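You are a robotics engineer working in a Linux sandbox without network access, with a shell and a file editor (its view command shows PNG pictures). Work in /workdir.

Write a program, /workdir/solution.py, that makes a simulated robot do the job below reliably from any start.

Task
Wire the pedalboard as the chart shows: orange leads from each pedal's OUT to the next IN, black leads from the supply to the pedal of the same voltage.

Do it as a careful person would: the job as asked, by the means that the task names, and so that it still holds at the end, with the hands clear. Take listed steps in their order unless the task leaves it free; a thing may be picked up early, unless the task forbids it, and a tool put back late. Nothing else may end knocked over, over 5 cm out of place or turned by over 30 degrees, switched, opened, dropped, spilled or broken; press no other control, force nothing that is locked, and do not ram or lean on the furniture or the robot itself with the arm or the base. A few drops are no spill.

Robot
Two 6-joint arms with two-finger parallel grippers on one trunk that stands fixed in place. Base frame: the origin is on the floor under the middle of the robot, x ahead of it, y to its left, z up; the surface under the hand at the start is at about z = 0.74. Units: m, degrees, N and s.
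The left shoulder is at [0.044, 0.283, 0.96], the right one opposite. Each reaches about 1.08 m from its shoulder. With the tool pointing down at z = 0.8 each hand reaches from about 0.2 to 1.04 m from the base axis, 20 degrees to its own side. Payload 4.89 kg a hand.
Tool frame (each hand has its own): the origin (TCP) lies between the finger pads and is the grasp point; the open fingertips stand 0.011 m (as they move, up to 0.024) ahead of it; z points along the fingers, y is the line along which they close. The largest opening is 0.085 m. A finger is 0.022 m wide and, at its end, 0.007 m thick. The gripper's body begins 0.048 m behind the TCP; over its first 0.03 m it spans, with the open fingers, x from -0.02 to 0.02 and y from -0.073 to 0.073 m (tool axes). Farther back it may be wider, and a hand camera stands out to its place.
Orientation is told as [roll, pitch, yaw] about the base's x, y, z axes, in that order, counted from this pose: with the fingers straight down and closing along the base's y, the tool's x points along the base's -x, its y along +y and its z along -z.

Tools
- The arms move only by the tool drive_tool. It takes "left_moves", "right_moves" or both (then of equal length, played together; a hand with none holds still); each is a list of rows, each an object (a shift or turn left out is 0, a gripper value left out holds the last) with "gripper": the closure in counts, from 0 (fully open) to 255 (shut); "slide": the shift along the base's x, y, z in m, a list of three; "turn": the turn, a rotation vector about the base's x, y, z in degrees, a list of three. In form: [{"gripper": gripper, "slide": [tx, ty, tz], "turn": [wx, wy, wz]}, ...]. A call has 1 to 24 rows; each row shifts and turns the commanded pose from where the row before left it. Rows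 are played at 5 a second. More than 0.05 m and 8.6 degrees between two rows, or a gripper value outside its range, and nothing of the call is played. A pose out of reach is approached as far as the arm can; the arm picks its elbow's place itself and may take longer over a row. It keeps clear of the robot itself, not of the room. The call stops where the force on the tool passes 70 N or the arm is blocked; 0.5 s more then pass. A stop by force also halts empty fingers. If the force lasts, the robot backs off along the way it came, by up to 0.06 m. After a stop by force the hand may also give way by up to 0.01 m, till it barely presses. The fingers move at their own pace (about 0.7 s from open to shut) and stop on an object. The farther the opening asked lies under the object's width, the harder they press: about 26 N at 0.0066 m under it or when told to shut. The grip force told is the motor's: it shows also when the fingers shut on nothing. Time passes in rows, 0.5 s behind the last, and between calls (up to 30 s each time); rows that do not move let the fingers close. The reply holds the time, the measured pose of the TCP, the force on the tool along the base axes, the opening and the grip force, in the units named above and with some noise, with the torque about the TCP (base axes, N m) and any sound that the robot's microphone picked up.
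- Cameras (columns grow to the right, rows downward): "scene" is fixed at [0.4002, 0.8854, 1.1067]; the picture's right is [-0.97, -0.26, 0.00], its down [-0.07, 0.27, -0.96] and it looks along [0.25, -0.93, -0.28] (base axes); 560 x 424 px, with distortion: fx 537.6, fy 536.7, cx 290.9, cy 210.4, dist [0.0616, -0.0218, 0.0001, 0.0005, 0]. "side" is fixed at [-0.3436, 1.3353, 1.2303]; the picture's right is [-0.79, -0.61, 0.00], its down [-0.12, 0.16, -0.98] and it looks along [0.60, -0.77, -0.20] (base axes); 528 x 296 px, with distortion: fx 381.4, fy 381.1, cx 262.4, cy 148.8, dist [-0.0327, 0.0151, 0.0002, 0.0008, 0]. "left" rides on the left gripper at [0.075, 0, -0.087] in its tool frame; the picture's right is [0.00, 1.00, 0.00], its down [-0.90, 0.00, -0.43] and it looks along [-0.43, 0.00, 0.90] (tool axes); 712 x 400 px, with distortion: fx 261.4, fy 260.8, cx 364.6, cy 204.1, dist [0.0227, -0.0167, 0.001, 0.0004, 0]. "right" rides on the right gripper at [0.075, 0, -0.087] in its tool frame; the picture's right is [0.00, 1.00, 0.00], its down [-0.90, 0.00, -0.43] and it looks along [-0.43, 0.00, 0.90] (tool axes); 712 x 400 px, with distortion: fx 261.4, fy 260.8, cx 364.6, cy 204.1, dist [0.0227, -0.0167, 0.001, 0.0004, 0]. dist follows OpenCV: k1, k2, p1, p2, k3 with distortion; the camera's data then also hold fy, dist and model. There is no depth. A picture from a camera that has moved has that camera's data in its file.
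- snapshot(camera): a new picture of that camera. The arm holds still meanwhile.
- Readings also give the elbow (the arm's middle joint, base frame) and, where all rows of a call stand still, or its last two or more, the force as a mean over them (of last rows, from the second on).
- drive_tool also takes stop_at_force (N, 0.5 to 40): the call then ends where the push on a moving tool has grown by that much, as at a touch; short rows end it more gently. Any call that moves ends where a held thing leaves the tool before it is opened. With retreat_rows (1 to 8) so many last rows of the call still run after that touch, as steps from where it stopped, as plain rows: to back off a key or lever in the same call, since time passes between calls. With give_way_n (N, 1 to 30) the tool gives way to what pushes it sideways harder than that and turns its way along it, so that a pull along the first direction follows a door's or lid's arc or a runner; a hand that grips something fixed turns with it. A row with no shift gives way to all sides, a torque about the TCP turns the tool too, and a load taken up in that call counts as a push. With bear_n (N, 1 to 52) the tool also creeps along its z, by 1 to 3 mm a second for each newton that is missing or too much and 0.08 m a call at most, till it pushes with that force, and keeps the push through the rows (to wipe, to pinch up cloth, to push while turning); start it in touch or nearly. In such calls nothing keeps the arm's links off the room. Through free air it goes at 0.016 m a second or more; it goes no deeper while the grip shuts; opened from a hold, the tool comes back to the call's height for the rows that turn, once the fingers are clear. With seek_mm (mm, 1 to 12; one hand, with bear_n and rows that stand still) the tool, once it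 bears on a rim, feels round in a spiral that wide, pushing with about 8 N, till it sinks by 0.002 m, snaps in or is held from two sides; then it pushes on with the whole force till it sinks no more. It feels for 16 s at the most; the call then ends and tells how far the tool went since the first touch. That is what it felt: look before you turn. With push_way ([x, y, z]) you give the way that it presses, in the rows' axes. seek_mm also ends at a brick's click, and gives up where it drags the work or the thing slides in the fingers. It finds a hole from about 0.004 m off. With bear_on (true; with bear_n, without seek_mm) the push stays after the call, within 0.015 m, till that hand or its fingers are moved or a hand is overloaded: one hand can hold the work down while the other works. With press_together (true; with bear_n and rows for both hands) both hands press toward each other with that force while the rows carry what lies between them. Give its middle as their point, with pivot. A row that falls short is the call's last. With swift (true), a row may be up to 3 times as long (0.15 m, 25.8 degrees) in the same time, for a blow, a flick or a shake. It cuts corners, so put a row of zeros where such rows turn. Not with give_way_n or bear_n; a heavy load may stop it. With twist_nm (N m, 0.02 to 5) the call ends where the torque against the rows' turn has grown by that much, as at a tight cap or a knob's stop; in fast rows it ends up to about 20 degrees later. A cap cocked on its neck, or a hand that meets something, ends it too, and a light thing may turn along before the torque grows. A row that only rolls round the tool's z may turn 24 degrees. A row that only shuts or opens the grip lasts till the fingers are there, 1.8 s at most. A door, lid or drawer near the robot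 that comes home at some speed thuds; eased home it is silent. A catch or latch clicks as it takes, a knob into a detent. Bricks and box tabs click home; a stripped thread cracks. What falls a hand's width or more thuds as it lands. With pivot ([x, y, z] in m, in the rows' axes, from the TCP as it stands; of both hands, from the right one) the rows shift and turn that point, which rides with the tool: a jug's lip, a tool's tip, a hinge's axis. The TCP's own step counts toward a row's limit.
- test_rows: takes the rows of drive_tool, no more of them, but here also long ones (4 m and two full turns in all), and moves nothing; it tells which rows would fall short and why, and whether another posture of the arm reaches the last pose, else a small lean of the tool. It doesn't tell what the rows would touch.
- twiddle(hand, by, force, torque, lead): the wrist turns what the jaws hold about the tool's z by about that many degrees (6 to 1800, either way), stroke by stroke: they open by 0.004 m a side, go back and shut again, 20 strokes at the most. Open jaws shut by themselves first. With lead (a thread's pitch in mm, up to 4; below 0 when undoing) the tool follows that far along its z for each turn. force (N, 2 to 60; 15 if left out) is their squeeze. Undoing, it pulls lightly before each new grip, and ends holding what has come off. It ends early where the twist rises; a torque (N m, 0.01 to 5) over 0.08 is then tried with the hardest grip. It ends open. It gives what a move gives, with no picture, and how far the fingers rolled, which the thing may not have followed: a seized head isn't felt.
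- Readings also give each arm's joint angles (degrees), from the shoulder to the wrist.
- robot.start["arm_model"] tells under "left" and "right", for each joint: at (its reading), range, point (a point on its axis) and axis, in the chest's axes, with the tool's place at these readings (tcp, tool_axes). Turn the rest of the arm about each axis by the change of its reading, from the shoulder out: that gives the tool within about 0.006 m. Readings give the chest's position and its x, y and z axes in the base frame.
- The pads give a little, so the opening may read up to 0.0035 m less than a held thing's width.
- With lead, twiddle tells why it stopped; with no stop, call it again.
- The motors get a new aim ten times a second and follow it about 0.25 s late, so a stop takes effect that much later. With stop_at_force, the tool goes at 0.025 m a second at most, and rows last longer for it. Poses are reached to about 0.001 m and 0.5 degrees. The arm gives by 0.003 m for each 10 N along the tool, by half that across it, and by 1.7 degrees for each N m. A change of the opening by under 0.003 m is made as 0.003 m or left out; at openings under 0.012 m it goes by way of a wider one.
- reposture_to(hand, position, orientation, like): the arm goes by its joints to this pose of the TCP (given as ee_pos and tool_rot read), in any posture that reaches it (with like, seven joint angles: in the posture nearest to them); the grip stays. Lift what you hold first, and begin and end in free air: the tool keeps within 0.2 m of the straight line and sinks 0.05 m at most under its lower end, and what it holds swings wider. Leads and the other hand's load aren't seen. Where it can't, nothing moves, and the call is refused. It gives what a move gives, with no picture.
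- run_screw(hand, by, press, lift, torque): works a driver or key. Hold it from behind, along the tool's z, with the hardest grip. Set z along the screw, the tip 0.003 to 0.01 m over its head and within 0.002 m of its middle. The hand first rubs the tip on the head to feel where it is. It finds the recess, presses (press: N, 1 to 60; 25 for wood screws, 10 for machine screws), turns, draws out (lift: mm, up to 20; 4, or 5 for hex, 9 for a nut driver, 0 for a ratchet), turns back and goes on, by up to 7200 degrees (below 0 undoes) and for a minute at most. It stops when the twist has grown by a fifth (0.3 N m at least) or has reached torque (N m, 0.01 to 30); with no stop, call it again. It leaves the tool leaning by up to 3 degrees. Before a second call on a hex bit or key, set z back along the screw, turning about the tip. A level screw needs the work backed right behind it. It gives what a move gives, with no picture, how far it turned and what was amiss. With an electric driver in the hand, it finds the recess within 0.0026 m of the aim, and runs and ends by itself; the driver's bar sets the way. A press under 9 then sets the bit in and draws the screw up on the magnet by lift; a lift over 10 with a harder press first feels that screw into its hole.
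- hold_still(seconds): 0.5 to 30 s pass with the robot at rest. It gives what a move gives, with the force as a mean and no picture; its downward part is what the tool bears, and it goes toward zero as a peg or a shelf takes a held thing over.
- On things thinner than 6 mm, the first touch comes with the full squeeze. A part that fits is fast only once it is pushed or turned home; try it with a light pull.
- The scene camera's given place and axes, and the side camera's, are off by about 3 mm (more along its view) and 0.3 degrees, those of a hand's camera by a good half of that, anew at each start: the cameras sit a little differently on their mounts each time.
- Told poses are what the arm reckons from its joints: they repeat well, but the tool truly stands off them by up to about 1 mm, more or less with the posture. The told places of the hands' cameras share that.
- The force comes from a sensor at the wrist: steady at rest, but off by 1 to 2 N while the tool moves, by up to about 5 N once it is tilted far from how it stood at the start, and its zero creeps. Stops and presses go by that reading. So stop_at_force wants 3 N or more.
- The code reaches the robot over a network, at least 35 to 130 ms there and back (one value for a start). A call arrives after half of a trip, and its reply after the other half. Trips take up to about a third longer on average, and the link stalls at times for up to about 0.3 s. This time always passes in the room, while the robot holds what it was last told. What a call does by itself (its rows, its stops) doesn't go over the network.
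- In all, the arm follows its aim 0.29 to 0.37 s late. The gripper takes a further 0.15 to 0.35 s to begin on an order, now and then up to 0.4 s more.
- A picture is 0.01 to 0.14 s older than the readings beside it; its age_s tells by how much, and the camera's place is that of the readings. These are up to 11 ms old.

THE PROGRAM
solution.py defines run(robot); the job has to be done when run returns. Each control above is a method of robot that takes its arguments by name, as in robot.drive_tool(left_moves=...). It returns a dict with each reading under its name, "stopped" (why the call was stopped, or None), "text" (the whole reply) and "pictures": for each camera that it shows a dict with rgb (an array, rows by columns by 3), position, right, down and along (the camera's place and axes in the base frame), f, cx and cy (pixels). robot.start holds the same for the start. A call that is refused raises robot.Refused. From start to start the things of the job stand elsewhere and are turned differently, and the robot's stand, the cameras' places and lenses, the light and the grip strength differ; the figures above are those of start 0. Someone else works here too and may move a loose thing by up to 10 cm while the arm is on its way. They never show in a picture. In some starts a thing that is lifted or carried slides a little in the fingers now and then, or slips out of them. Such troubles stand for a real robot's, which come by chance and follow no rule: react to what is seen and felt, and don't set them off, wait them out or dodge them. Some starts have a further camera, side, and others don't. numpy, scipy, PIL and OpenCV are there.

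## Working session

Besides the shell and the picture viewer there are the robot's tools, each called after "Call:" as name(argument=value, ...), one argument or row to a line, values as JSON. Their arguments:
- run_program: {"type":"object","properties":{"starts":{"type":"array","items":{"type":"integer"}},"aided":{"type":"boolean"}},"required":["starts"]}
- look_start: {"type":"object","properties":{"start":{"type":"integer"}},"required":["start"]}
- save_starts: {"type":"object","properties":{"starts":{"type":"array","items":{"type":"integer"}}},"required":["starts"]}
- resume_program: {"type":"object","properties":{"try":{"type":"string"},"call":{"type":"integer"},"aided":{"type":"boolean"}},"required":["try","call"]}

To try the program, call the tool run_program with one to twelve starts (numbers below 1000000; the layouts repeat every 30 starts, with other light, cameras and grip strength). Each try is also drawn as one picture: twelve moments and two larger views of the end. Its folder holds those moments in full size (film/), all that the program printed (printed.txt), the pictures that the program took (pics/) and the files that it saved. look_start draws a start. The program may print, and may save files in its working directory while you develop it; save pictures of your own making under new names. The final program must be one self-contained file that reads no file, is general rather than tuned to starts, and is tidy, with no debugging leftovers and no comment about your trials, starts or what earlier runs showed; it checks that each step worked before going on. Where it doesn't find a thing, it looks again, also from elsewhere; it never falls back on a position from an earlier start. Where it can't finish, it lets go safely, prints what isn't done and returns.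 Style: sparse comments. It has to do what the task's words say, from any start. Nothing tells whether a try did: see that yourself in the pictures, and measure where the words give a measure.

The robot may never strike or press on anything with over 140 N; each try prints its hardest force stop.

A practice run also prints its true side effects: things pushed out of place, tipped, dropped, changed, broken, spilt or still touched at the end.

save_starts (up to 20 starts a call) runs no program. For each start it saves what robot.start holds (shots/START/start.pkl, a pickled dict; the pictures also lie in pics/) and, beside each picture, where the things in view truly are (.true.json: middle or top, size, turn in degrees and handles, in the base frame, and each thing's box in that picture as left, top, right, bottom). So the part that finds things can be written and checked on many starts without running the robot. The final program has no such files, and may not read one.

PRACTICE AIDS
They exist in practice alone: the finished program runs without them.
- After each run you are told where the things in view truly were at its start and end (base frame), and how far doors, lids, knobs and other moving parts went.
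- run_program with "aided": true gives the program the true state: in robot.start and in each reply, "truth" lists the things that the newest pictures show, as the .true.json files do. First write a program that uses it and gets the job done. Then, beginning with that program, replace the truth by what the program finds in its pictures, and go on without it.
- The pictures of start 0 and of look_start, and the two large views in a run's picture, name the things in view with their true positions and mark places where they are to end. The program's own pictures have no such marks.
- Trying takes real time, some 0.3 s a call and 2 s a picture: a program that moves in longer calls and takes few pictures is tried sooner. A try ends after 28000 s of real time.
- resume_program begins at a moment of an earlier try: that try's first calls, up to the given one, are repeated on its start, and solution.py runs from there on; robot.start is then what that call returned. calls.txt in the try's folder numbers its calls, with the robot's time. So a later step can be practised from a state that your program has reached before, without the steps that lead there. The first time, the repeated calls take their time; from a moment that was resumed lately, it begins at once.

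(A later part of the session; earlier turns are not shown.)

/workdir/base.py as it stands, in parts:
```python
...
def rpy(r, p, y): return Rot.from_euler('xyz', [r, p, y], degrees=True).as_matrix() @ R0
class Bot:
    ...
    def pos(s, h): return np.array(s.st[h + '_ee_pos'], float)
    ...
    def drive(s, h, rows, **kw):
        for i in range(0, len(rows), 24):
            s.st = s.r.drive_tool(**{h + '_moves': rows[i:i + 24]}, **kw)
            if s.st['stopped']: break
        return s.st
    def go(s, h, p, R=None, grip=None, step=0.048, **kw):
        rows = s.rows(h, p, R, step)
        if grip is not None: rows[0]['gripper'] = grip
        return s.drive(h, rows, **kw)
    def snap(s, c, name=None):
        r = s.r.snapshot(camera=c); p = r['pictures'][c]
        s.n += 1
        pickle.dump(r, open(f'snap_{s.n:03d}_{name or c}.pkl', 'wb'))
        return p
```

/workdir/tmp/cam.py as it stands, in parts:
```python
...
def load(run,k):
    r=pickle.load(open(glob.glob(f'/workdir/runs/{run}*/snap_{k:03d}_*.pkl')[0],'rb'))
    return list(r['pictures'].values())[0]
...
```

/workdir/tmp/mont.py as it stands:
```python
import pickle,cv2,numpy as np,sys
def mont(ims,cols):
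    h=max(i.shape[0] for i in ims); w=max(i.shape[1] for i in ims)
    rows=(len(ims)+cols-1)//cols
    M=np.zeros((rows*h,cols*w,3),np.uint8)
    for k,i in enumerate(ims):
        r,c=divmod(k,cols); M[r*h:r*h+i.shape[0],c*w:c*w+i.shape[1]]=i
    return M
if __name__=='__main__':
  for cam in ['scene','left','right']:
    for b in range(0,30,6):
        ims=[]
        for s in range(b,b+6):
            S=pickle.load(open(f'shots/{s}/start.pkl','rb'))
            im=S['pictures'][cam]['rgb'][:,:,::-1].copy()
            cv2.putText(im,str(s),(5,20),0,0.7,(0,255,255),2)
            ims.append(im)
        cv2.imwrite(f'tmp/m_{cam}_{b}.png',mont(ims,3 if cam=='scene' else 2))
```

View /workdir/tmp/a.png

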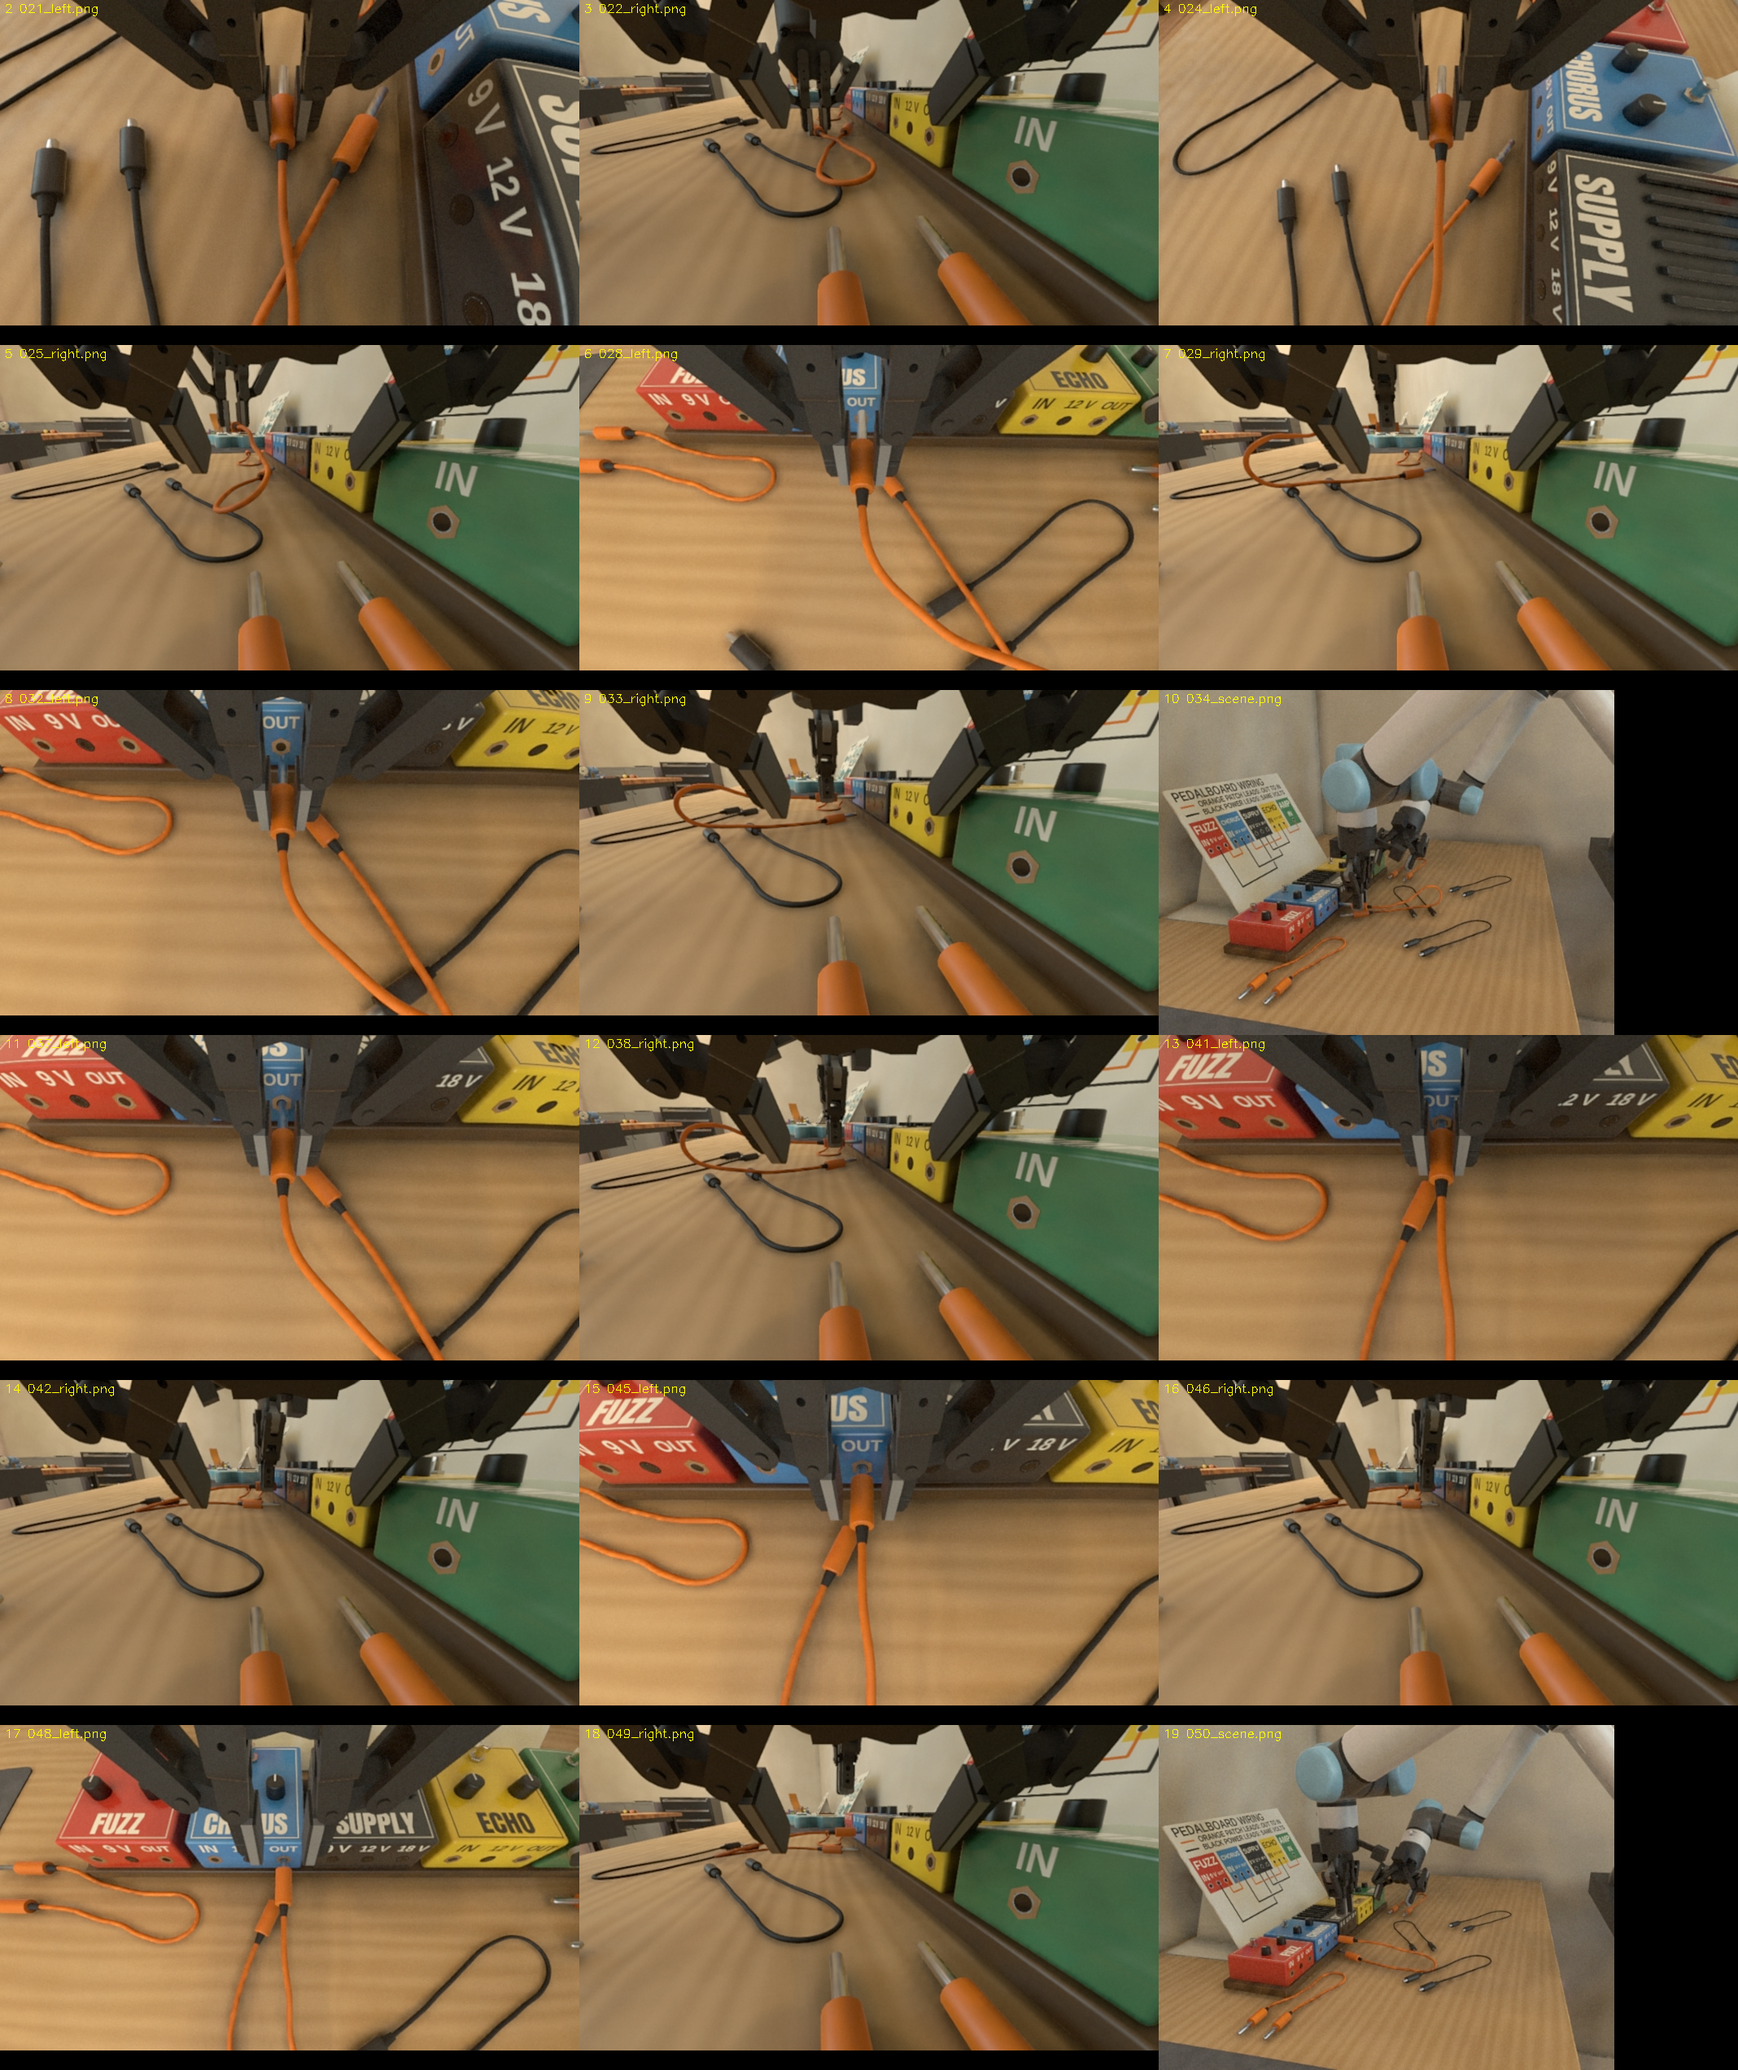

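```bash
cd /workdir; python3 - <<'E'
import json
for s in [4,6,7,8,10,13,21,22,29,1,18,17]:
    seen=[]
    for c in ['left','scene']:
      T=json.load(open(f'shots/{s}/pics/000_{c}.true.json'))['things']
      if c=='left':
        for t in T:
          if t['name']=='patch lead': print(s,t['centre'],t['corners'],t['top_z'])
          elif t['name']=='patch plug': print('     ',t['centre'],t['tilt'])
E
cat base.py > solution.py; cat >> solution.py <<'E'
import re
def show(tag, r, h='left'):
    print(tag, r['clock'], r[h+'_ee_pos'], r[h+'_tool_rot'], 'F', r[h+'_ft_force'], 'w', r[h+'_grip_width'], r[h+'_grasp_force'], (r['stopped'] or '')[:60])
def run(robot):
    b = Bot(robot)
    Z=[{}]
    L='left'
    T=[t for t in robot.start['truth'] if t['name']=='patch plug']
    T.sort(key=lambda t:-t['centre'][1]); T=sorted(T[:2],key=lambda t:t['centre'][0])
    a,c=np.array(T[0]['centre']),np.array(T[1]['centre'])
    d=np.array([-(c-a)[1],(c-a)[0],0]); d/=np.linalg.norm(d); yaw=np.degrees(np.arctan2(d[1],d[0]))
    g=a-0.01*d
    b.go(L,[g[0]-0.02,g[1]-0.10,0.80],rpy(0,-35,0)); b.snap(L)
    show('over', b.go(L, [g[0],g[1],0.81], rpy(0,0,yaw), grip=170)); b.snap(L)
    show('down', b.go(L, [g[0],g[1],0.7655], rpy(0,0,yaw), stop_at_force=5))
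    show('shut', b.drive(L, [{'gripper':255}]+Z*3))
    show('lift', b.go(L, [g[0],g[1],0.78])); b.snap(L)
    for k in range(6):
        show('pull', b.go(L, b.pos(L)+[-0.05,0.015,0], stop_at_force=8)); b.snap('scene')
E
```

```text
4 [0.746, 0.256, 0.743] [[0.69, 0.321, 0.747], [0.763, 0.187, 0.742], [0.792, 0.202, 0.742], [0.728, 0.34, 0.747]] 0.747
      [0.675, 0.351, 0.747] 90
      [0.713, 0.37, 0.747] 90
4 [0.648, -0.039, 0.743] [[0.606, 0.036, 0.747], [0.651, -0.11, 0.742], [0.682, -0.101, 0.742], [0.647, 0.047, 0.747]] 0.747
      [0.597, 0.068, 0.747] 90
      [0.638, 0.08, 0.747] 90
4 [0.635, -0.354, 0.743] [[0.602, -0.275, 0.747], [0.63, -0.425, 0.742], [0.662, -0.419, 0.742], [0.644, -0.269, 0.747]] 0.747
      [0.597, -0.241, 0.747] 90
      [0.639, -0.235, 0.747] 90
6 [0.745, 0.209, 0.743] [[0.717, 0.29, 0.747], [0.735, 0.139, 0.742], [0.767, 0.142, 0.742], [0.759, 0.294, 0.747]] 0.747
      [0.714, 0.324, 0.747] 90
      [0.756, 0.327, 0.747] 90
6 [0.671, -0.16, 0.743] [[0.635, -0.208, 0.742], [0.691, -0.219, 0.742], [0.695, -0.081, 0.747], [0.653, -0.081, 0.747]] 0.747
      [0.653, -0.047, 0.747] 90
      [0.695, -0.047, 0.747] 90
6 [0.671, -0.35, 0.745] [[0.653, -0.418, 0.746], [0.685, -0.419, 0.746], [0.695, -0.268, 0.747], [0.653, -0.265, 0.748]] 0.748
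      [0.655, -0.232, 0.747] 90
      [0.697, -0.234, 0.747] 91
7 [0.679, 0.249, 0.743] [[0.651, 0.33, 0.747], [0.67, 0.179, 0.742], [0.701, 0.182, 0.742], [0.693, 0.334, 0.747]] 0.747
      [0.648, 0.364, 0.747] 90
      [0.69, 0.368, 0.747] 90
7 [0.553, -0.001, 0.744] [[0.53, -0.068, 0.745], [0.561, -0.07, 0.743], [0.582, 0.08, 0.747], [0.543, 0.084, 0.747]] 0.747
      [0.545, 0.118, 0.747] 90
      [0.586, 0.114, 0.747] 90
7 [0.55, -0.265, 0.743] [[0.524, -0.331, 0.742], [0.555, -0.336, 0.742], [0.584, -0.187, 0.747], [0.542, -0.18, 0.747]] 0.747
      [0.548, -0.147, 0.747] 90
      [0.589, -0.153, 0.747] 90
8 [0.573, 0.283, 0.743] [[0.524, 0.232, 0.742], [0.552, 0.216, 0.742], [0.633, 0.344, 0.747], [0.597, 0.365, 0.747]] 0.747
      [0.614, 0.395, 0.747] 90
      [0.651, 0.373, 0.747] 90
8 [0.656, -0.066, 0.743] [[0.606, 0.003, 0.747], [0.667, -0.136, 0.742], [0.697, -0.124, 0.742], [0.646, 0.019, 0.747]] 0.747
      [0.594, 0.035, 0.747] 90
      [0.633, 0.05, 0.747] 90
8 [0.622, -0.266, 0.743] [[0.6, -0.333, 0.742], [0.632, -0.336, 0.742], [0.652, -0.186, 0.747], [0.61, -0.182, 0.747]] 0.747
      [0.613, -0.148, 0.747] 90
      [0.655, -0.152, 0.747] 91
10 [0.619, 0.267, 0.743] [[0.587, 0.346, 0.747], [0.614, 0.197, 0.742], [0.645, 0.202, 0.742], [0.628, 0.352, 0.747]] 0.747
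      [0.582, 0.38, 0.747] 90
      [0.623, 0.386, 0.747] 90
10 [0.588, 0.007, 0.743] [[0.552, 0.085, 0.747], [0.585, -0.063, 0.742], [0.616, -0.057, 0.742], [0.593, 0.093, 0.747]] 0.747
      [0.545, 0.118, 0.747] 90
      [0.587, 0.126, 0.747] 90
10 [0.545, -0.304, 0.743] [[0.519, -0.37, 0.742], [0.551, -0.374, 0.742], [0.579, -0.225, 0.747], [0.537, -0.219, 0.747]] 0.747
      [0.542, -0.185, 0.747] 90
      [0.584, -0.191, 0.747] 90
13 [0.671, 0.265, 0.743] [[0.65, 0.348, 0.747], [0.656, 0.196, 0.742], [0.688, 0.197, 0.742], [0.692, 0.349, 0.747]] 0.747
      [0.649, 0.382, 0.747] 90
      [0.692, 0.383, 0.747] 90
13 [0.622, -0.049, 0.743] [[0.603, -0.118, 0.742], [0.635, -0.118, 0.742], [0.647, 0.033, 0.747], [0.604, 0.034, 0.747]] 0.747
      [0.606, 0.068, 0.747] 90
      [0.648, 0.067, 0.747] 90
13 [0.603, -0.353, 0.743] [[0.574, -0.417, 0.742], [0.606, -0.423, 0.742], [0.64, -0.275, 0.747], [0.598, -0.267, 0.747]] 0.747
      [0.605, -0.234, 0.747] 90
      [0.646, -0.242, 0.747] 90
21 [0.724, 0.201, 0.743] [[0.702, 0.284, 0.747], [0.71, 0.132, 0.742], [0.741, 0.133, 0.742], [0.744, 0.285, 0.747]] 0.747
      [0.701, 0.318, 0.747] 90
      [0.744, 0.319, 0.747] 90
21 [0.755, -0.121, 0.743] [[0.716, -0.044, 0.747], [0.755, -0.191, 0.742], [0.786, -0.184, 0.742], [0.757, -0.035, 0.747]] 0.747
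      [0.708, -0.011, 0.747] 90
      [0.749, -0.002, 0.747] 90
21 [0.699, -0.404, 0.743] [[0.668, -0.468, 0.742], [0.699, -0.475, 0.742], [0.738, -0.328, 0.747], [0.697, -0.319, 0.747]] 0.747
      [0.705, -0.286, 0.747] 90
      [0.746, -0.295, 0.747] 90
22 [0.677, 0.111, 0.743] [[0.619, 0.173, 0.747], [0.697, 0.043, 0.742], [0.724, 0.058, 0.742], [0.656, 0.193, 0.747]] 0.747
      [0.603, 0.203, 0.747] 90
      [0.639, 0.223, 0.747] 90
22 [0.606, -0.201, 0.743] [[0.587, -0.114, 0.747], [0.595, -0.27, 0.742], [0.627, -0.269, 0.742], [0.628, -0.124, 0.747]] 0.747
      [0.595, -0.081, 0.747] 90
      [0.636, -0.091, 0.747] 90
22 [0.623, -0.412, 0.744] [[0.603, -0.329, 0.747], [0.608, -0.481, 0.745], [0.639, -0.481, 0.743], [0.645, -0.329, 0.747]] 0.747
      [0.602, -0.295, 0.747] 90
      [0.646, -0.295, 0.747] 90
29 [0.665, 0.211, 0.743] [[0.614, 0.279, 0.747], [0.677, 0.141, 0.742], [0.707, 0.154, 0.742], [0.653, 0.295, 0.747]] 0.747
      [0.601, 0.311, 0.747] 90
      [0.64, 0.327, 0.747] 90
29 [0.579, -0.11, 0.743] [[0.555, -0.028, 0.747], [0.567, -0.18, 0.742], [0.598, -0.178, 0.742], [0.597, -0.027, 0.747]] 0.747
      [0.554, 0.006, 0.747] 90
      [0.596, 0.007, 0.747] 90
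29 [0.571, -0.349, 0.743] [[0.542, -0.268, 0.747], [0.562, -0.419, 0.742], [0.594, -0.415, 0.742], [0.584, -0.264, 0.747]] 0.747
      [0.539, -0.234, 0.747] 90
      [0.581, -0.23, 0.747] 90
1 [0.685, 0.163, 0.744] [[0.618, 0.154, 0.742], [0.631, 0.126, 0.742], [0.744, 0.197, 0.745], [0.736, 0.226, 0.747]] 0.747
      [0.682, 0.226, 0.747] 90
      [0.715, 0.252, 0.747] 90
1 [0.566, -0.146, 0.743] [[0.545, -0.213, 0.742], [0.577, -0.215, 0.742], [0.594, -0.064, 0.747], [0.552, -0.061, 0.747]] 0.747
      [0.554, -0.027, 0.747] 90
      [0.596, -0.031, 0.747] 90
1 [0.572, -0.389, 0.743] [[0.555, -0.458, 0.742], [0.587, -0.458, 0.742], [0.596, -0.307, 0.747], [0.553, -0.306, 0.747]] 0.747
      [0.554, -0.272, 0.747] 90
      [0.596, -0.273, 0.747] 90
18 [0.683, 0.091, 0.752] [[0.662, 0.12, 0.747], [0.665, 0.069, 0.743], [0.696, 0.07, 0.746], [0.703, 0.121, 0.747]] 0.767
      [0.66, 0.154, 0.747] 90
      [0.702, 0.155, 0.747] 90
18 [0.658, -0.155, 0.743] [[0.639, -0.223, 0.742], [0.671, -0.224, 0.742], [0.683, -0.073, 0.747], [0.641, -0.071, 0.747]] 0.747
      [0.643, -0.037, 0.747] 90
      [0.685, -0.039, 0.747] 90
18 [0.662, -0.388, 0.743] [[0.64, -0.455, 0.742], [0.672, -0.458, 0.742], [0.691, -0.307, 0.747], [0.649, -0.304, 0.747]] 0.747
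      [0.652, -0.27, 0.747] 90
      [0.694, -0.274, 0.747] 90
17 [0.739, 0.226, 0.743] [[0.7, 0.168, 0.742], [0.728, 0.156, 0.742], [0.773, 0.304, 0.747], [0.767, 0.313, 0.747]] 0.747
      [0.713, 0.316, 0.747] 90
      [0.747, 0.34, 0.747] 90
17 [0.634, -0.135, 0.743] [[0.599, -0.196, 0.742], [0.629, -0.205, 0.742], [0.678, -0.061, 0.747], [0.638, -0.049, 0.747]] 0.747
      [0.647, -0.017, 0.747] 90
      [0.688, -0.029, 0.747] 90
17 [0.687, -0.389, 0.743] [[0.663, -0.307, 0.747], [0.674, -0.458, 0.742], [0.706, -0.456, 0.742], [0.705, -0.305, 0.747]] 0.747
      [0.662, -0.273, 0.747] 90
      [0.704, -0.271, 0.747] 90
```

Call:
run_program(
  starts=[4,7,29],
  aided=true,
)

```text
start 4: the program ran to its end; ended at 20 s after 20 calls; force stops 0; side effects: patch lead1 a is still touched; picture: runs/005_start4/film.png
truly, at the start (base frame, m): patch lead middle [0.746, 0.256, 0.743]; patch plug middle [0.675, 0.351, 0.747], turned 34.0 degrees; patch plug middle [0.713, 0.37, 0.747], turned -155.0 degrees; patch lead middle [0.648, -0.039, 0.743]; patch plug middle [0.597, 0.068, 0.747], turned 23.0 degrees; patch plug middle [0.638, 0.08, 0.747], turned 159.0 degrees; patch lead middle [0.635, -0.354, 0.743]; patch plug middle [0.597, -0.241, 0.747], turned 16.0 degrees; patch plug middle [0.639, -0.235, 0.747], turned 155.0 degrees; power lead middle [0.56, 0.284, 0.743]; power plug middle [0.537, 0.39, 0.746], turned 27.0 degrees; power plug middle [0.579, 0.391, 0.746], turned 7.0 degrees; power lead middle [0.47, -0.029, 0.743]; power plug middle [0.488, 0.078, 0.746], turned 6.0 degrees; power plug middle [0.527, 0.064, 0.746], turned -15.0 degrees; power lead middle [0.474, -0.245, 0.743]
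truly, at the end (base frame, m): patch lead middle [0.735, 0.265, 0.746]; patch plug middle [0.641, 0.359, 0.762], turned -123.0 degrees; patch plug middle [0.712, 0.373, 0.747], turned 46.0 degrees; patch lead middle [0.648, -0.039, 0.743]; patch plug middle [0.597, 0.068, 0.747], turned 39.0 degrees; patch plug middle [0.638, 0.08, 0.747], turned -168.0 degrees; patch lead middle [0.635, -0.354, 0.743]; patch plug middle [0.597, -0.241, 0.747], turned 16.0 degrees; patch plug middle [0.639, -0.235, 0.747], turned 155.0 degrees; power lead middle [0.56, 0.284, 0.743]; power plug middle [0.537, 0.39, 0.746], turned 27.0 degrees; power plug middle [0.579, 0.391, 0.746], turned 7.0 degrees; power lead middle [0.47, -0.029, 0.743]; power plug middle [0.488, 0.078, 0.746], turned 6.0 degrees; power plug middle [0.527, 0.064, 0.746], turned -15.0 degrees; power lead middle [0.474, -0.245, 0.743]
over 5.8 [0.6799, 0.3411, 0.8104] [0.2, 0.1, 116.6] F [0.3, -0.9, -0.7] w 0.028 0.0 
down 8.4 [0.6797, 0.3422, 0.7652] [-0.3, 0.0, 116.5] F [1.2, -1.0, -0.6] w 0.028 0.1 
shut 10.3 [0.6797, 0.3422, 0.7652] [-0.3, 0.0, 116.5] F [0.9, -1.0, -0.3] w 0.0141 36.8 
lift 11.2 [0.6798, 0.3411, 0.7798] [-0.3, 0.1, 116.5] F [1.7, -3.4, -2.0] w 0.0141 37.1 
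pull 12.7 [0.6726, 0.3416, 0.7797] [-0.3, 0.6, 116.4] F [3.6, -4.8, -2.0] w 0.0141 36.7 stopped in row 1 (left hand): the force on the tool changed 
pull 14.4 [0.6604, 0.3461, 0.7799] [-0.5, 0.5, 116.6] F [3.3, -4.0, -1.8] w 0.0141 36.8 stopped in row 1 (left hand): the force on the tool changed 
pull 15.8 [0.6559, 0.347, 0.7803] [-0.2, 0.6, 116.7] F [3.2, -3.8, -2.2] w 0.0141 36.9 stopped in row 1 (left hand): the force on the tool changed 
pull 17.1 [0.6511, 0.3483, 0.7804] [-0.3, 0.8, 116.8] F [3.2, -4.9, -1.4] w 0.0141 36.7 stopped in row 1 (left hand): the force on the tool changed 
pull 18.5 [0.6487, 0.3493, 0.7808] [-0.5, 0.5, 117.0] F [2.9, -4.8, -2.0] w 0.0141 37.5 stopped in row 1 (left hand): the force on the tool changed 
pull 19.8 [0.6459, 0.3502, 0.7806] [-0.2, 0.7, 116.6] F [3.3, -4.2, -1.4] w 0.0141 36.6 stopped in row 1 (left hand): the force on the tool changed

start 7: the program ran to its end; ended at 21 s after 20 calls; force stops 0; side effects: patch lead1 a is still touched; picture: runs/005_start7/film.png
truly, at the start (base frame, m): patch lead middle [0.679, 0.249, 0.743]; patch plug middle [0.648, 0.364, 0.747], turned 6.0 degrees; patch plug middle [0.69, 0.368, 0.747], turned 170.0 degrees; patch lead middle [0.553, -0.001, 0.744]; patch plug middle [0.545, 0.118, 0.747], turned 179.0 degrees; patch plug middle [0.586, 0.114, 0.747], turned 173.0 degrees; patch lead middle [0.55, -0.265, 0.743]; patch plug middle [0.548, -0.147, 0.747], turned -1.0 degrees; patch plug middle [0.589, -0.153, 0.747], turned 137.0 degrees; power lead middle [0.489, 0.171, 0.743]; power plug middle [0.421, 0.256, 0.746], turned 48.0 degrees; power plug middle [0.458, 0.275, 0.746], turned 84.0 degrees; power lead middle [0.507, 0.042, 0.743]; power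 plug middle [0.423, 0.111, 0.746], turned 42.0 degrees; power plug middle [0.456, 0.138, 0.746], turned -155.0 degrees; power lead middle [0.445, -0.196, 0.743]
truly, at the end (base frame, m): patch lead middle [0.68, 0.262, 0.744]; patch plug middle [0.614, 0.376, 0.759], turned 9.0 degrees; patch plug middle [0.691, 0.373, 0.747], turned 32.0 degrees; patch lead middle [0.553, -0.001, 0.744]; patch plug middle [0.545, 0.118, 0.747], turned 178.0 degrees; patch plug middle [0.586, 0.114, 0.747], turned 173.0 degrees; patch lead middle [0.55, -0.265, 0.743]; patch plug middle [0.548, -0.147, 0.747], turned -1.0 degrees; patch plug middle [0.589, -0.153, 0.747], turned 137.0 degrees; power lead middle [0.489, 0.171, 0.743]; power plug middle [0.421, 0.256, 0.746], turned 48.0 degrees; power plug middle [0.458, 0.275, 0.746], turned 84.0 degrees; power lead middle [0.507, 0.042, 0.743]; power plug middle [0.423, 0.111, 0.746], turned 42.0 degrees; power plug middle [0.456, 0.138, 0.746], turned -155.0 degrees; power lead middle [0.445, -0.196, 0.743]
over 5.6 [0.654, 0.3586, 0.7981] [2.0, 0.1, 95.4] F [-0.3, -0.1, 0.1] w 0.0287 0.1 
down 7.9 [0.6489, 0.3542, 0.7666] [-0.1, 0.4, 95.3] F [-0.1, 0.8, 0.1] w 0.0287 0.2 
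shut 10.1 [0.6489, 0.3542, 0.7666] [-0.1, 0.4, 95.4] F [0.0, 0.8, 0.3] w 0.0139 25.3 
lift 11.1 [0.6488, 0.353, 0.7791] [-0.2, 0.5, 95.4] F [1.0, -1.8, -1.5] w 0.0135 25.2 
pull 12.7 [0.6404, 0.3535, 0.7787] [-0.2, 0.6, 95.5] F [2.1, -4.1, -2.5] w 0.0135 24.7 stopped in row 1 (left hand): the force on the tool changed 
pull 14.2 [0.6362, 0.3545, 0.779] [-0.2, 0.6, 95.6] F [2.1, -5.4, -2.2] w 0.0135 24.7 stopped in row 1 (left hand): the force on the tool changed 
pull 15.7 [0.6322, 0.3559, 0.7784] [-0.2, 0.7, 95.8] F [2.9, -6.2, -1.7] w 0.0135 25.2 stopped in row 1 (left hand): the force on the tool changed 
pull 17.4 [0.623, 0.3587, 0.7781] [-0.1, 0.7, 95.6] F [3.0, -5.5, -2.4] w 0.0135 25.2 stopped in row 1 (left hand): the force on the tool changed 
pull 18.9 [0.6183, 0.3601, 0.7788] [-0.1, 0.6, 95.6] F [2.7, -5.3, -1.6] w 0.0135 24.5 stopped in row 1 (left hand): the force on the tool changed 
pull 20.4 [0.6144, 0.3611, 0.7789] [-0.2, 0.7, 95.8] F [2.6, -4.6, -1.8] w 0.0135 24.8 stopped in row 1 (left hand): the force on the tool changed

start 29: the program ran to its end; ended at 26 s after 20 calls; force stops 0; side effects: patch lead1 a is still touched; picture: runs/005_start29/film.png
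truly, at the start (base frame, m): patch lead middle [0.665, 0.211, 0.743]; patch plug middle [0.601, 0.311, 0.747], turned 44.0 degrees; patch plug middle [0.64, 0.327, 0.747], turned 174.0 degrees; patch lead middle [0.579, -0.11, 0.743]; patch plug middle [0.554, 0.006, 0.747], turned 10.0 degrees; patch plug middle [0.596, 0.007, 0.747], turned 144.0 degrees; patch lead middle [0.571, -0.349, 0.743]; patch plug middle [0.539, -0.234, 0.747], turned 13.0 degrees; patch plug middle [0.581, -0.23, 0.747], turned 147.0 degrees; power lead middle [0.475, 0.168, 0.743]; power plug middle [0.429, 0.266, 0.746], turned 40.0 degrees; power plug middle [0.469, 0.276, 0.746], turned 20.0 degrees; power lead middle [0.468, -0.215, 0.743]; power plug middle [0.43, -0.113, 0.746], turned 19.0 degrees; power plug middle [0.471, -0.106, 0.746], turned 147.0 degrees; power lead middle [0.452, -0.333, 0.743]
truly, at the end (base frame, m): patch lead middle [0.511, 0.255, 0.748]; patch plug middle [0.384, 0.376, 0.761], turned 23.0 degrees; patch plug middle [0.68, 0.294, 0.747], turned 116.0 degrees; patch lead middle [0.566, -0.113, 0.743]; patch plug middle [0.543, 0.003, 0.747], turned 5.0 degrees; patch plug middle [0.558, 0.002, 0.747], turned 12.0 degrees; patch lead middle [0.571, -0.349, 0.743]; patch plug middle [0.539, -0.234, 0.747], turned 13.0 degrees; patch plug middle [0.581, -0.23, 0.747], turned 147.0 degrees; power lead middle [0.474, 0.168, 0.742]; power plug middle [0.429, 0.266, 0.746], turned 40.0 degrees; power plug middle [0.469, 0.276, 0.746], turned 15.0 degrees; power lead middle [0.468, -0.215, 0.743]; power plug middle [0.43, -0.113, 0.746], turned 19.0 degrees; power plug middle [0.471, -0.106, 0.746], turned 147.0 degrees; power lead middle [0.452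, -0.333, 0.743]
over 5.8 [0.6054, 0.3022, 0.8097] [0.0, -0.2, 112.4] F [-0.2, -0.8, 0.0] w 0.0284 0.2 
down 8.3 [0.6052, 0.3016, 0.7661] [0.0, -0.2, 112.3] F [-0.1, 0.0, 0.6] w 0.0284 0.0 
shut 10.2 [0.6052, 0.3017, 0.7661] [0.0, -0.2, 112.3] F [-0.2, 0.3, 0.8] w 0.0139 30.5 
lift 11.1 [0.6046, 0.3013, 0.7797] [0.0, -0.1, 112.2] F [1.1, -3.7, -1.9] w 0.0139 31.0 
pull 12.9 [0.5888, 0.305, 0.7795] [0.0, 0.1, 112.3] F [0.8, -2.6, -0.5] w 0.0139 30.3 stopped in row 2 (left hand): the force on the tool changed 
pull 14.3 [0.5849, 0.3065, 0.7803] [-0.3, 0.4, 112.4] F [2.1, -4.6, -1.6] w 0.0139 30.4 stopped in row 1 (left hand): the force on the tool changed 
pull 17.5 [0.5392, 0.3202, 0.7799] [-0.4, 0.8, 112.4] F [5.7, -5.8, -0.9] w 0.0139 31.0 stopped in row 2 (left hand): the force on the tool changed 
pull 20.4 [0.4906, 0.3353, 0.7804] [-0.2, 0.6, 112.4] F [9.6, -8.6, -1.3] w 0.0139 30.9 
pull 23.2 [0.4407, 0.3503, 0.7798] [-0.2, 0.5, 112.4] F [9.8, -7.0, -1.0] w 0.0139 31.1 
pull 26.1 [0.3881, 0.367, 0.7798] [0.2, 0.0, 112.1] F [0.2, 0.1, -0.5] w 0.0139 31.0
```

```bash
cd /workdir; python3 - <<'E'
import sys; sys.path.insert(0,'tmp')
from mont import mont
import cv2,glob
ims=[]
for s in [4,7,29]:
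    fs=[f for f in sorted(glob.glob(f'runs/005_start{s}/pics/*.png')) if '000_' not in f]
    for k in [0,2,-1]:
        im=cv2.imread(fs[k]); 
        if 'left' in fs[k]: im=im[::-1,::-1]
        ims.append((255*(im/255.)**0.7).astype('u1'))
cv2.imwrite('tmp/a.png',mont(ims,3))
E
```

```text
(no output)
```

View /workdir/tmp/a.png

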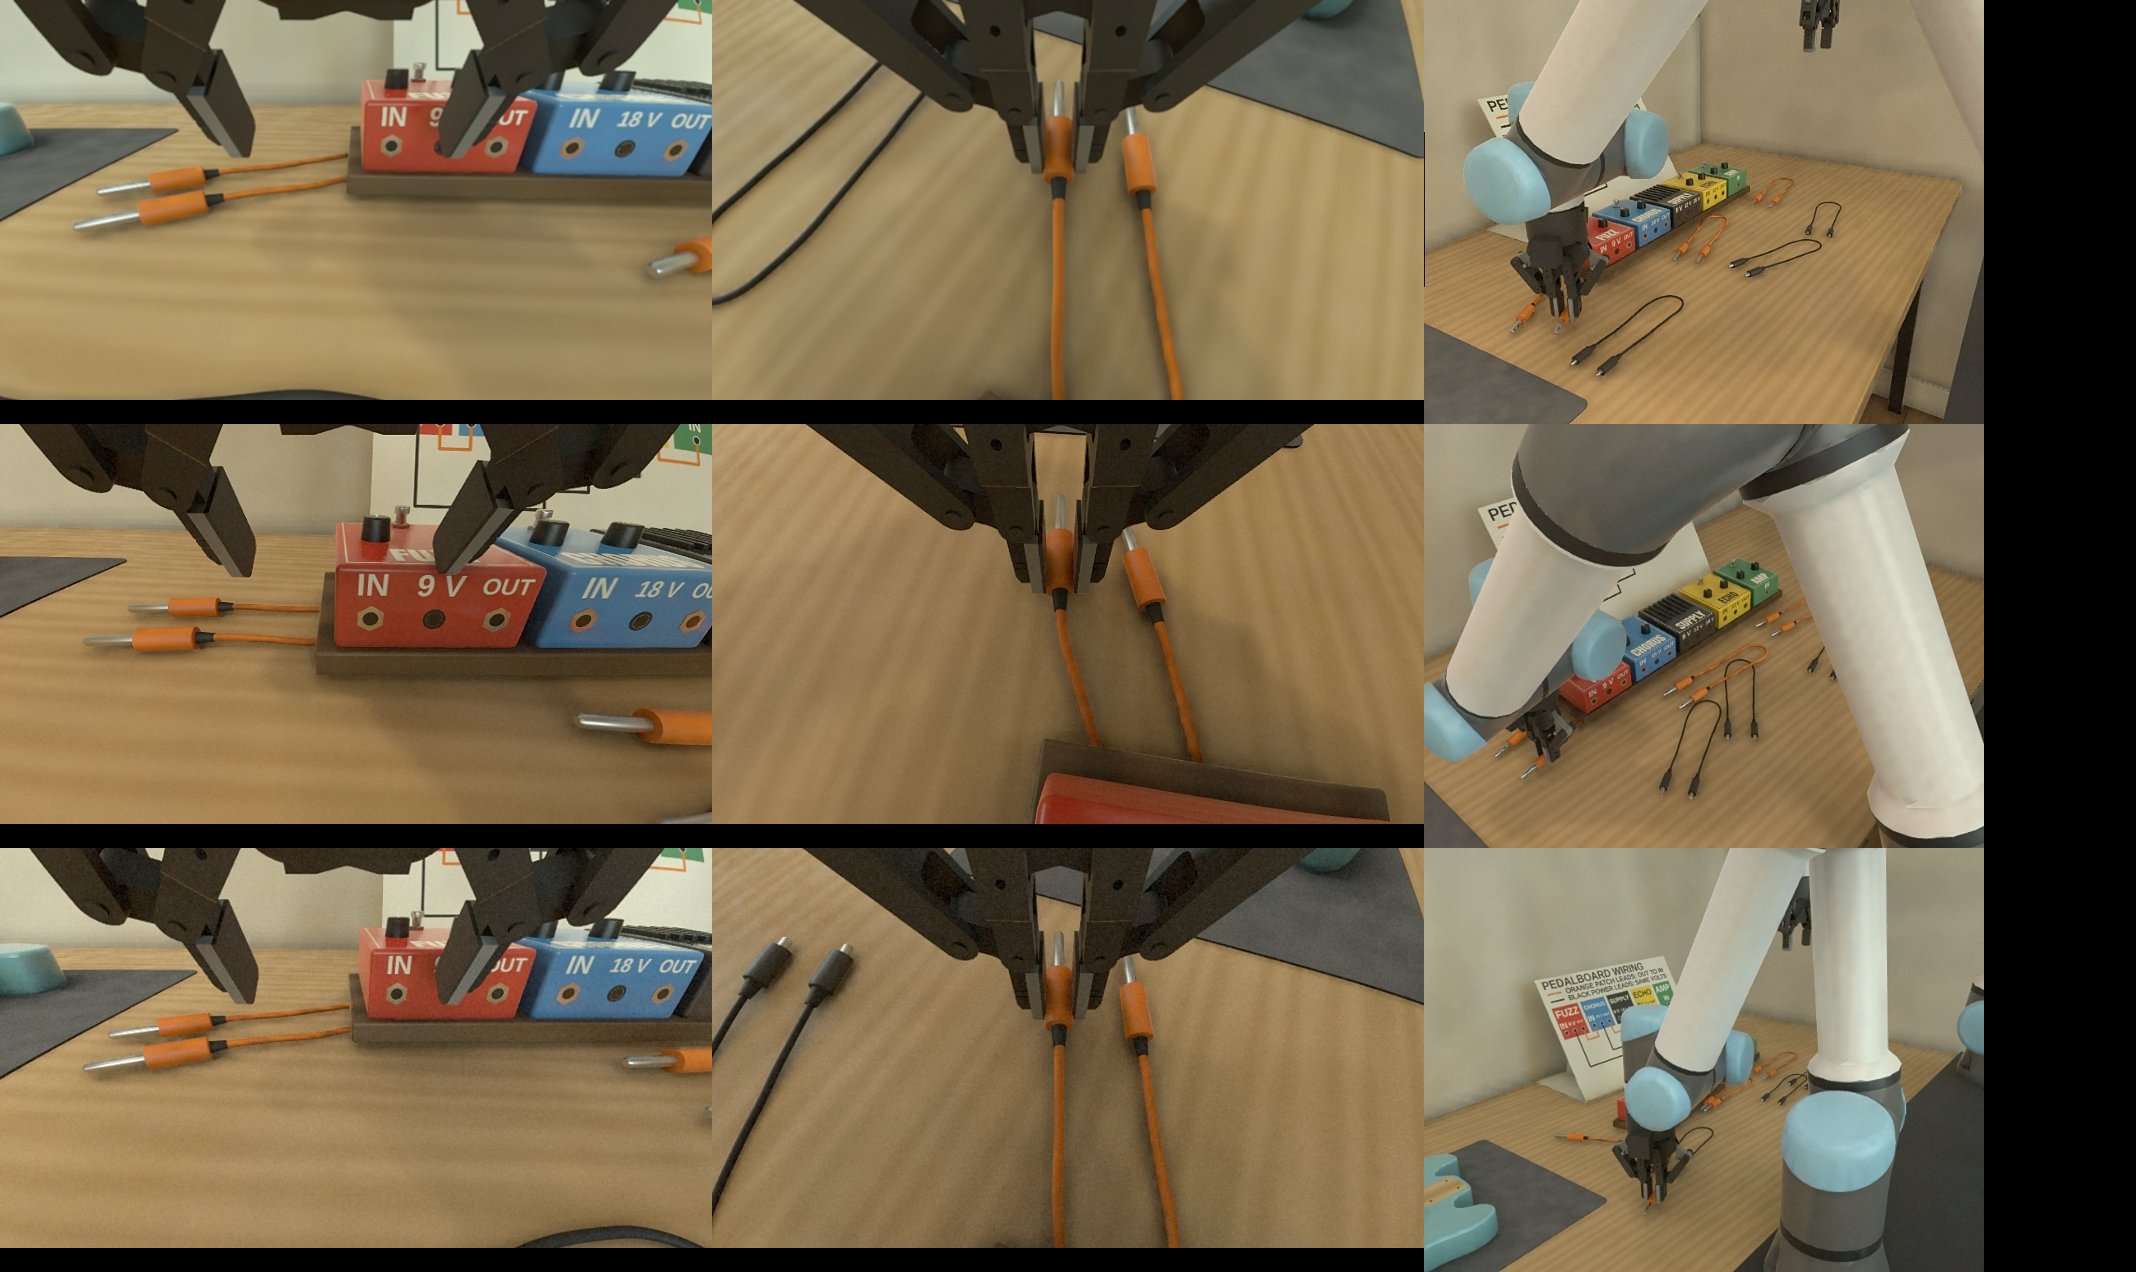

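```bash
cd /workdir; cat base.py > solution.py; cat >> solution.py <<'E'
def show(tag, r, h='left'):
    print(tag, r['clock'], r[h+'_ee_pos'], r[h+'_tool_rot'], 'F', r[h+'_ft_force'], 'w', r[h+'_grip_width'], r[h+'_grasp_force'], (r['stopped'] or '')[:60])
def run(robot):
    b = Bot(robot)
    Z=[{}]
    L='left'
    kind = 'patch plug' if robot.start['left_ee_pos'][2] > 1.06 else 'power plug'
    def look(tag):
        r=robot.snapshot(camera='scene')
        print('   ',tag,[(t['centre'],t['tilt']) for t in r['truth'] if t['name']==kind and t['centre'] not in old])
    T=[t for t in robot.start['truth'] if t['name']==kind]
    old=[t['centre'] for t in T]
    T.sort(key=lambda t:-t['centre'][1]); T=sorted(T[:2],key=lambda t:t['centre'][0])
    a,c=np.array(T[0]['centre']),np.array(T[1]['centre'])
    d=np.array([-(c-a)[1],(c-a)[0],0]); d/=np.linalg.norm(d); yaw=np.degrees(np.arctan2(d[1],d[0]))
    g=a-(0.01 if kind=='patch plug' else 0.002)*d
    b.go('right',[0.5,-0.45,1.0],rpy(0,0,0))
    show('over', b.go(L, [g[0],g[1],0.81], rpy(0,0,yaw), grip=170))
    show('down', b.go(L, [g[0],g[1],0.7655], rpy(0,0,yaw), stop_at_force=5))
    show('shut', b.drive(L, [{'gripper':255}]+Z*3))
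    for z in [0.88,0.98,1.08,1.16]:
        show('lift', b.go(L, [g[0],g[1],z], step=0.025)); look(z)
    show('turn', b.go(L, [0.40,0.25,1.16], rpy(0,0,0), step=0.025)); look('turned')
    b.drive(L,Z*5); look('rest')
    show('low', b.go(L, [0.42,0.25,1.04], step=0.02)); look('low')
    show('low', b.go(L, [0.50,0.25,0.92], step=0.02)); look('low')
    show('low', b.go(L, [0.60,0.25,0.80], step=0.02)); look('low')
    robot.hold_still(seconds=10); look('wait')
    show('side', b.go(L, [0.45,0.40,0.80], step=0.02)); look('side')
    show('side', b.go(L, [0.45,0.50,0.80], rpy(0,0,60), step=0.02)); look('side')
    robot.hold_still(seconds=10); look('wait')
    b.go(L, [0.45,0.50,0.77]); b.drive(L,[{'gripper':150}]+Z*2); b.go(L, [0.45,0.50,0.9]); look('released')
E
```

```text
(no output)
```

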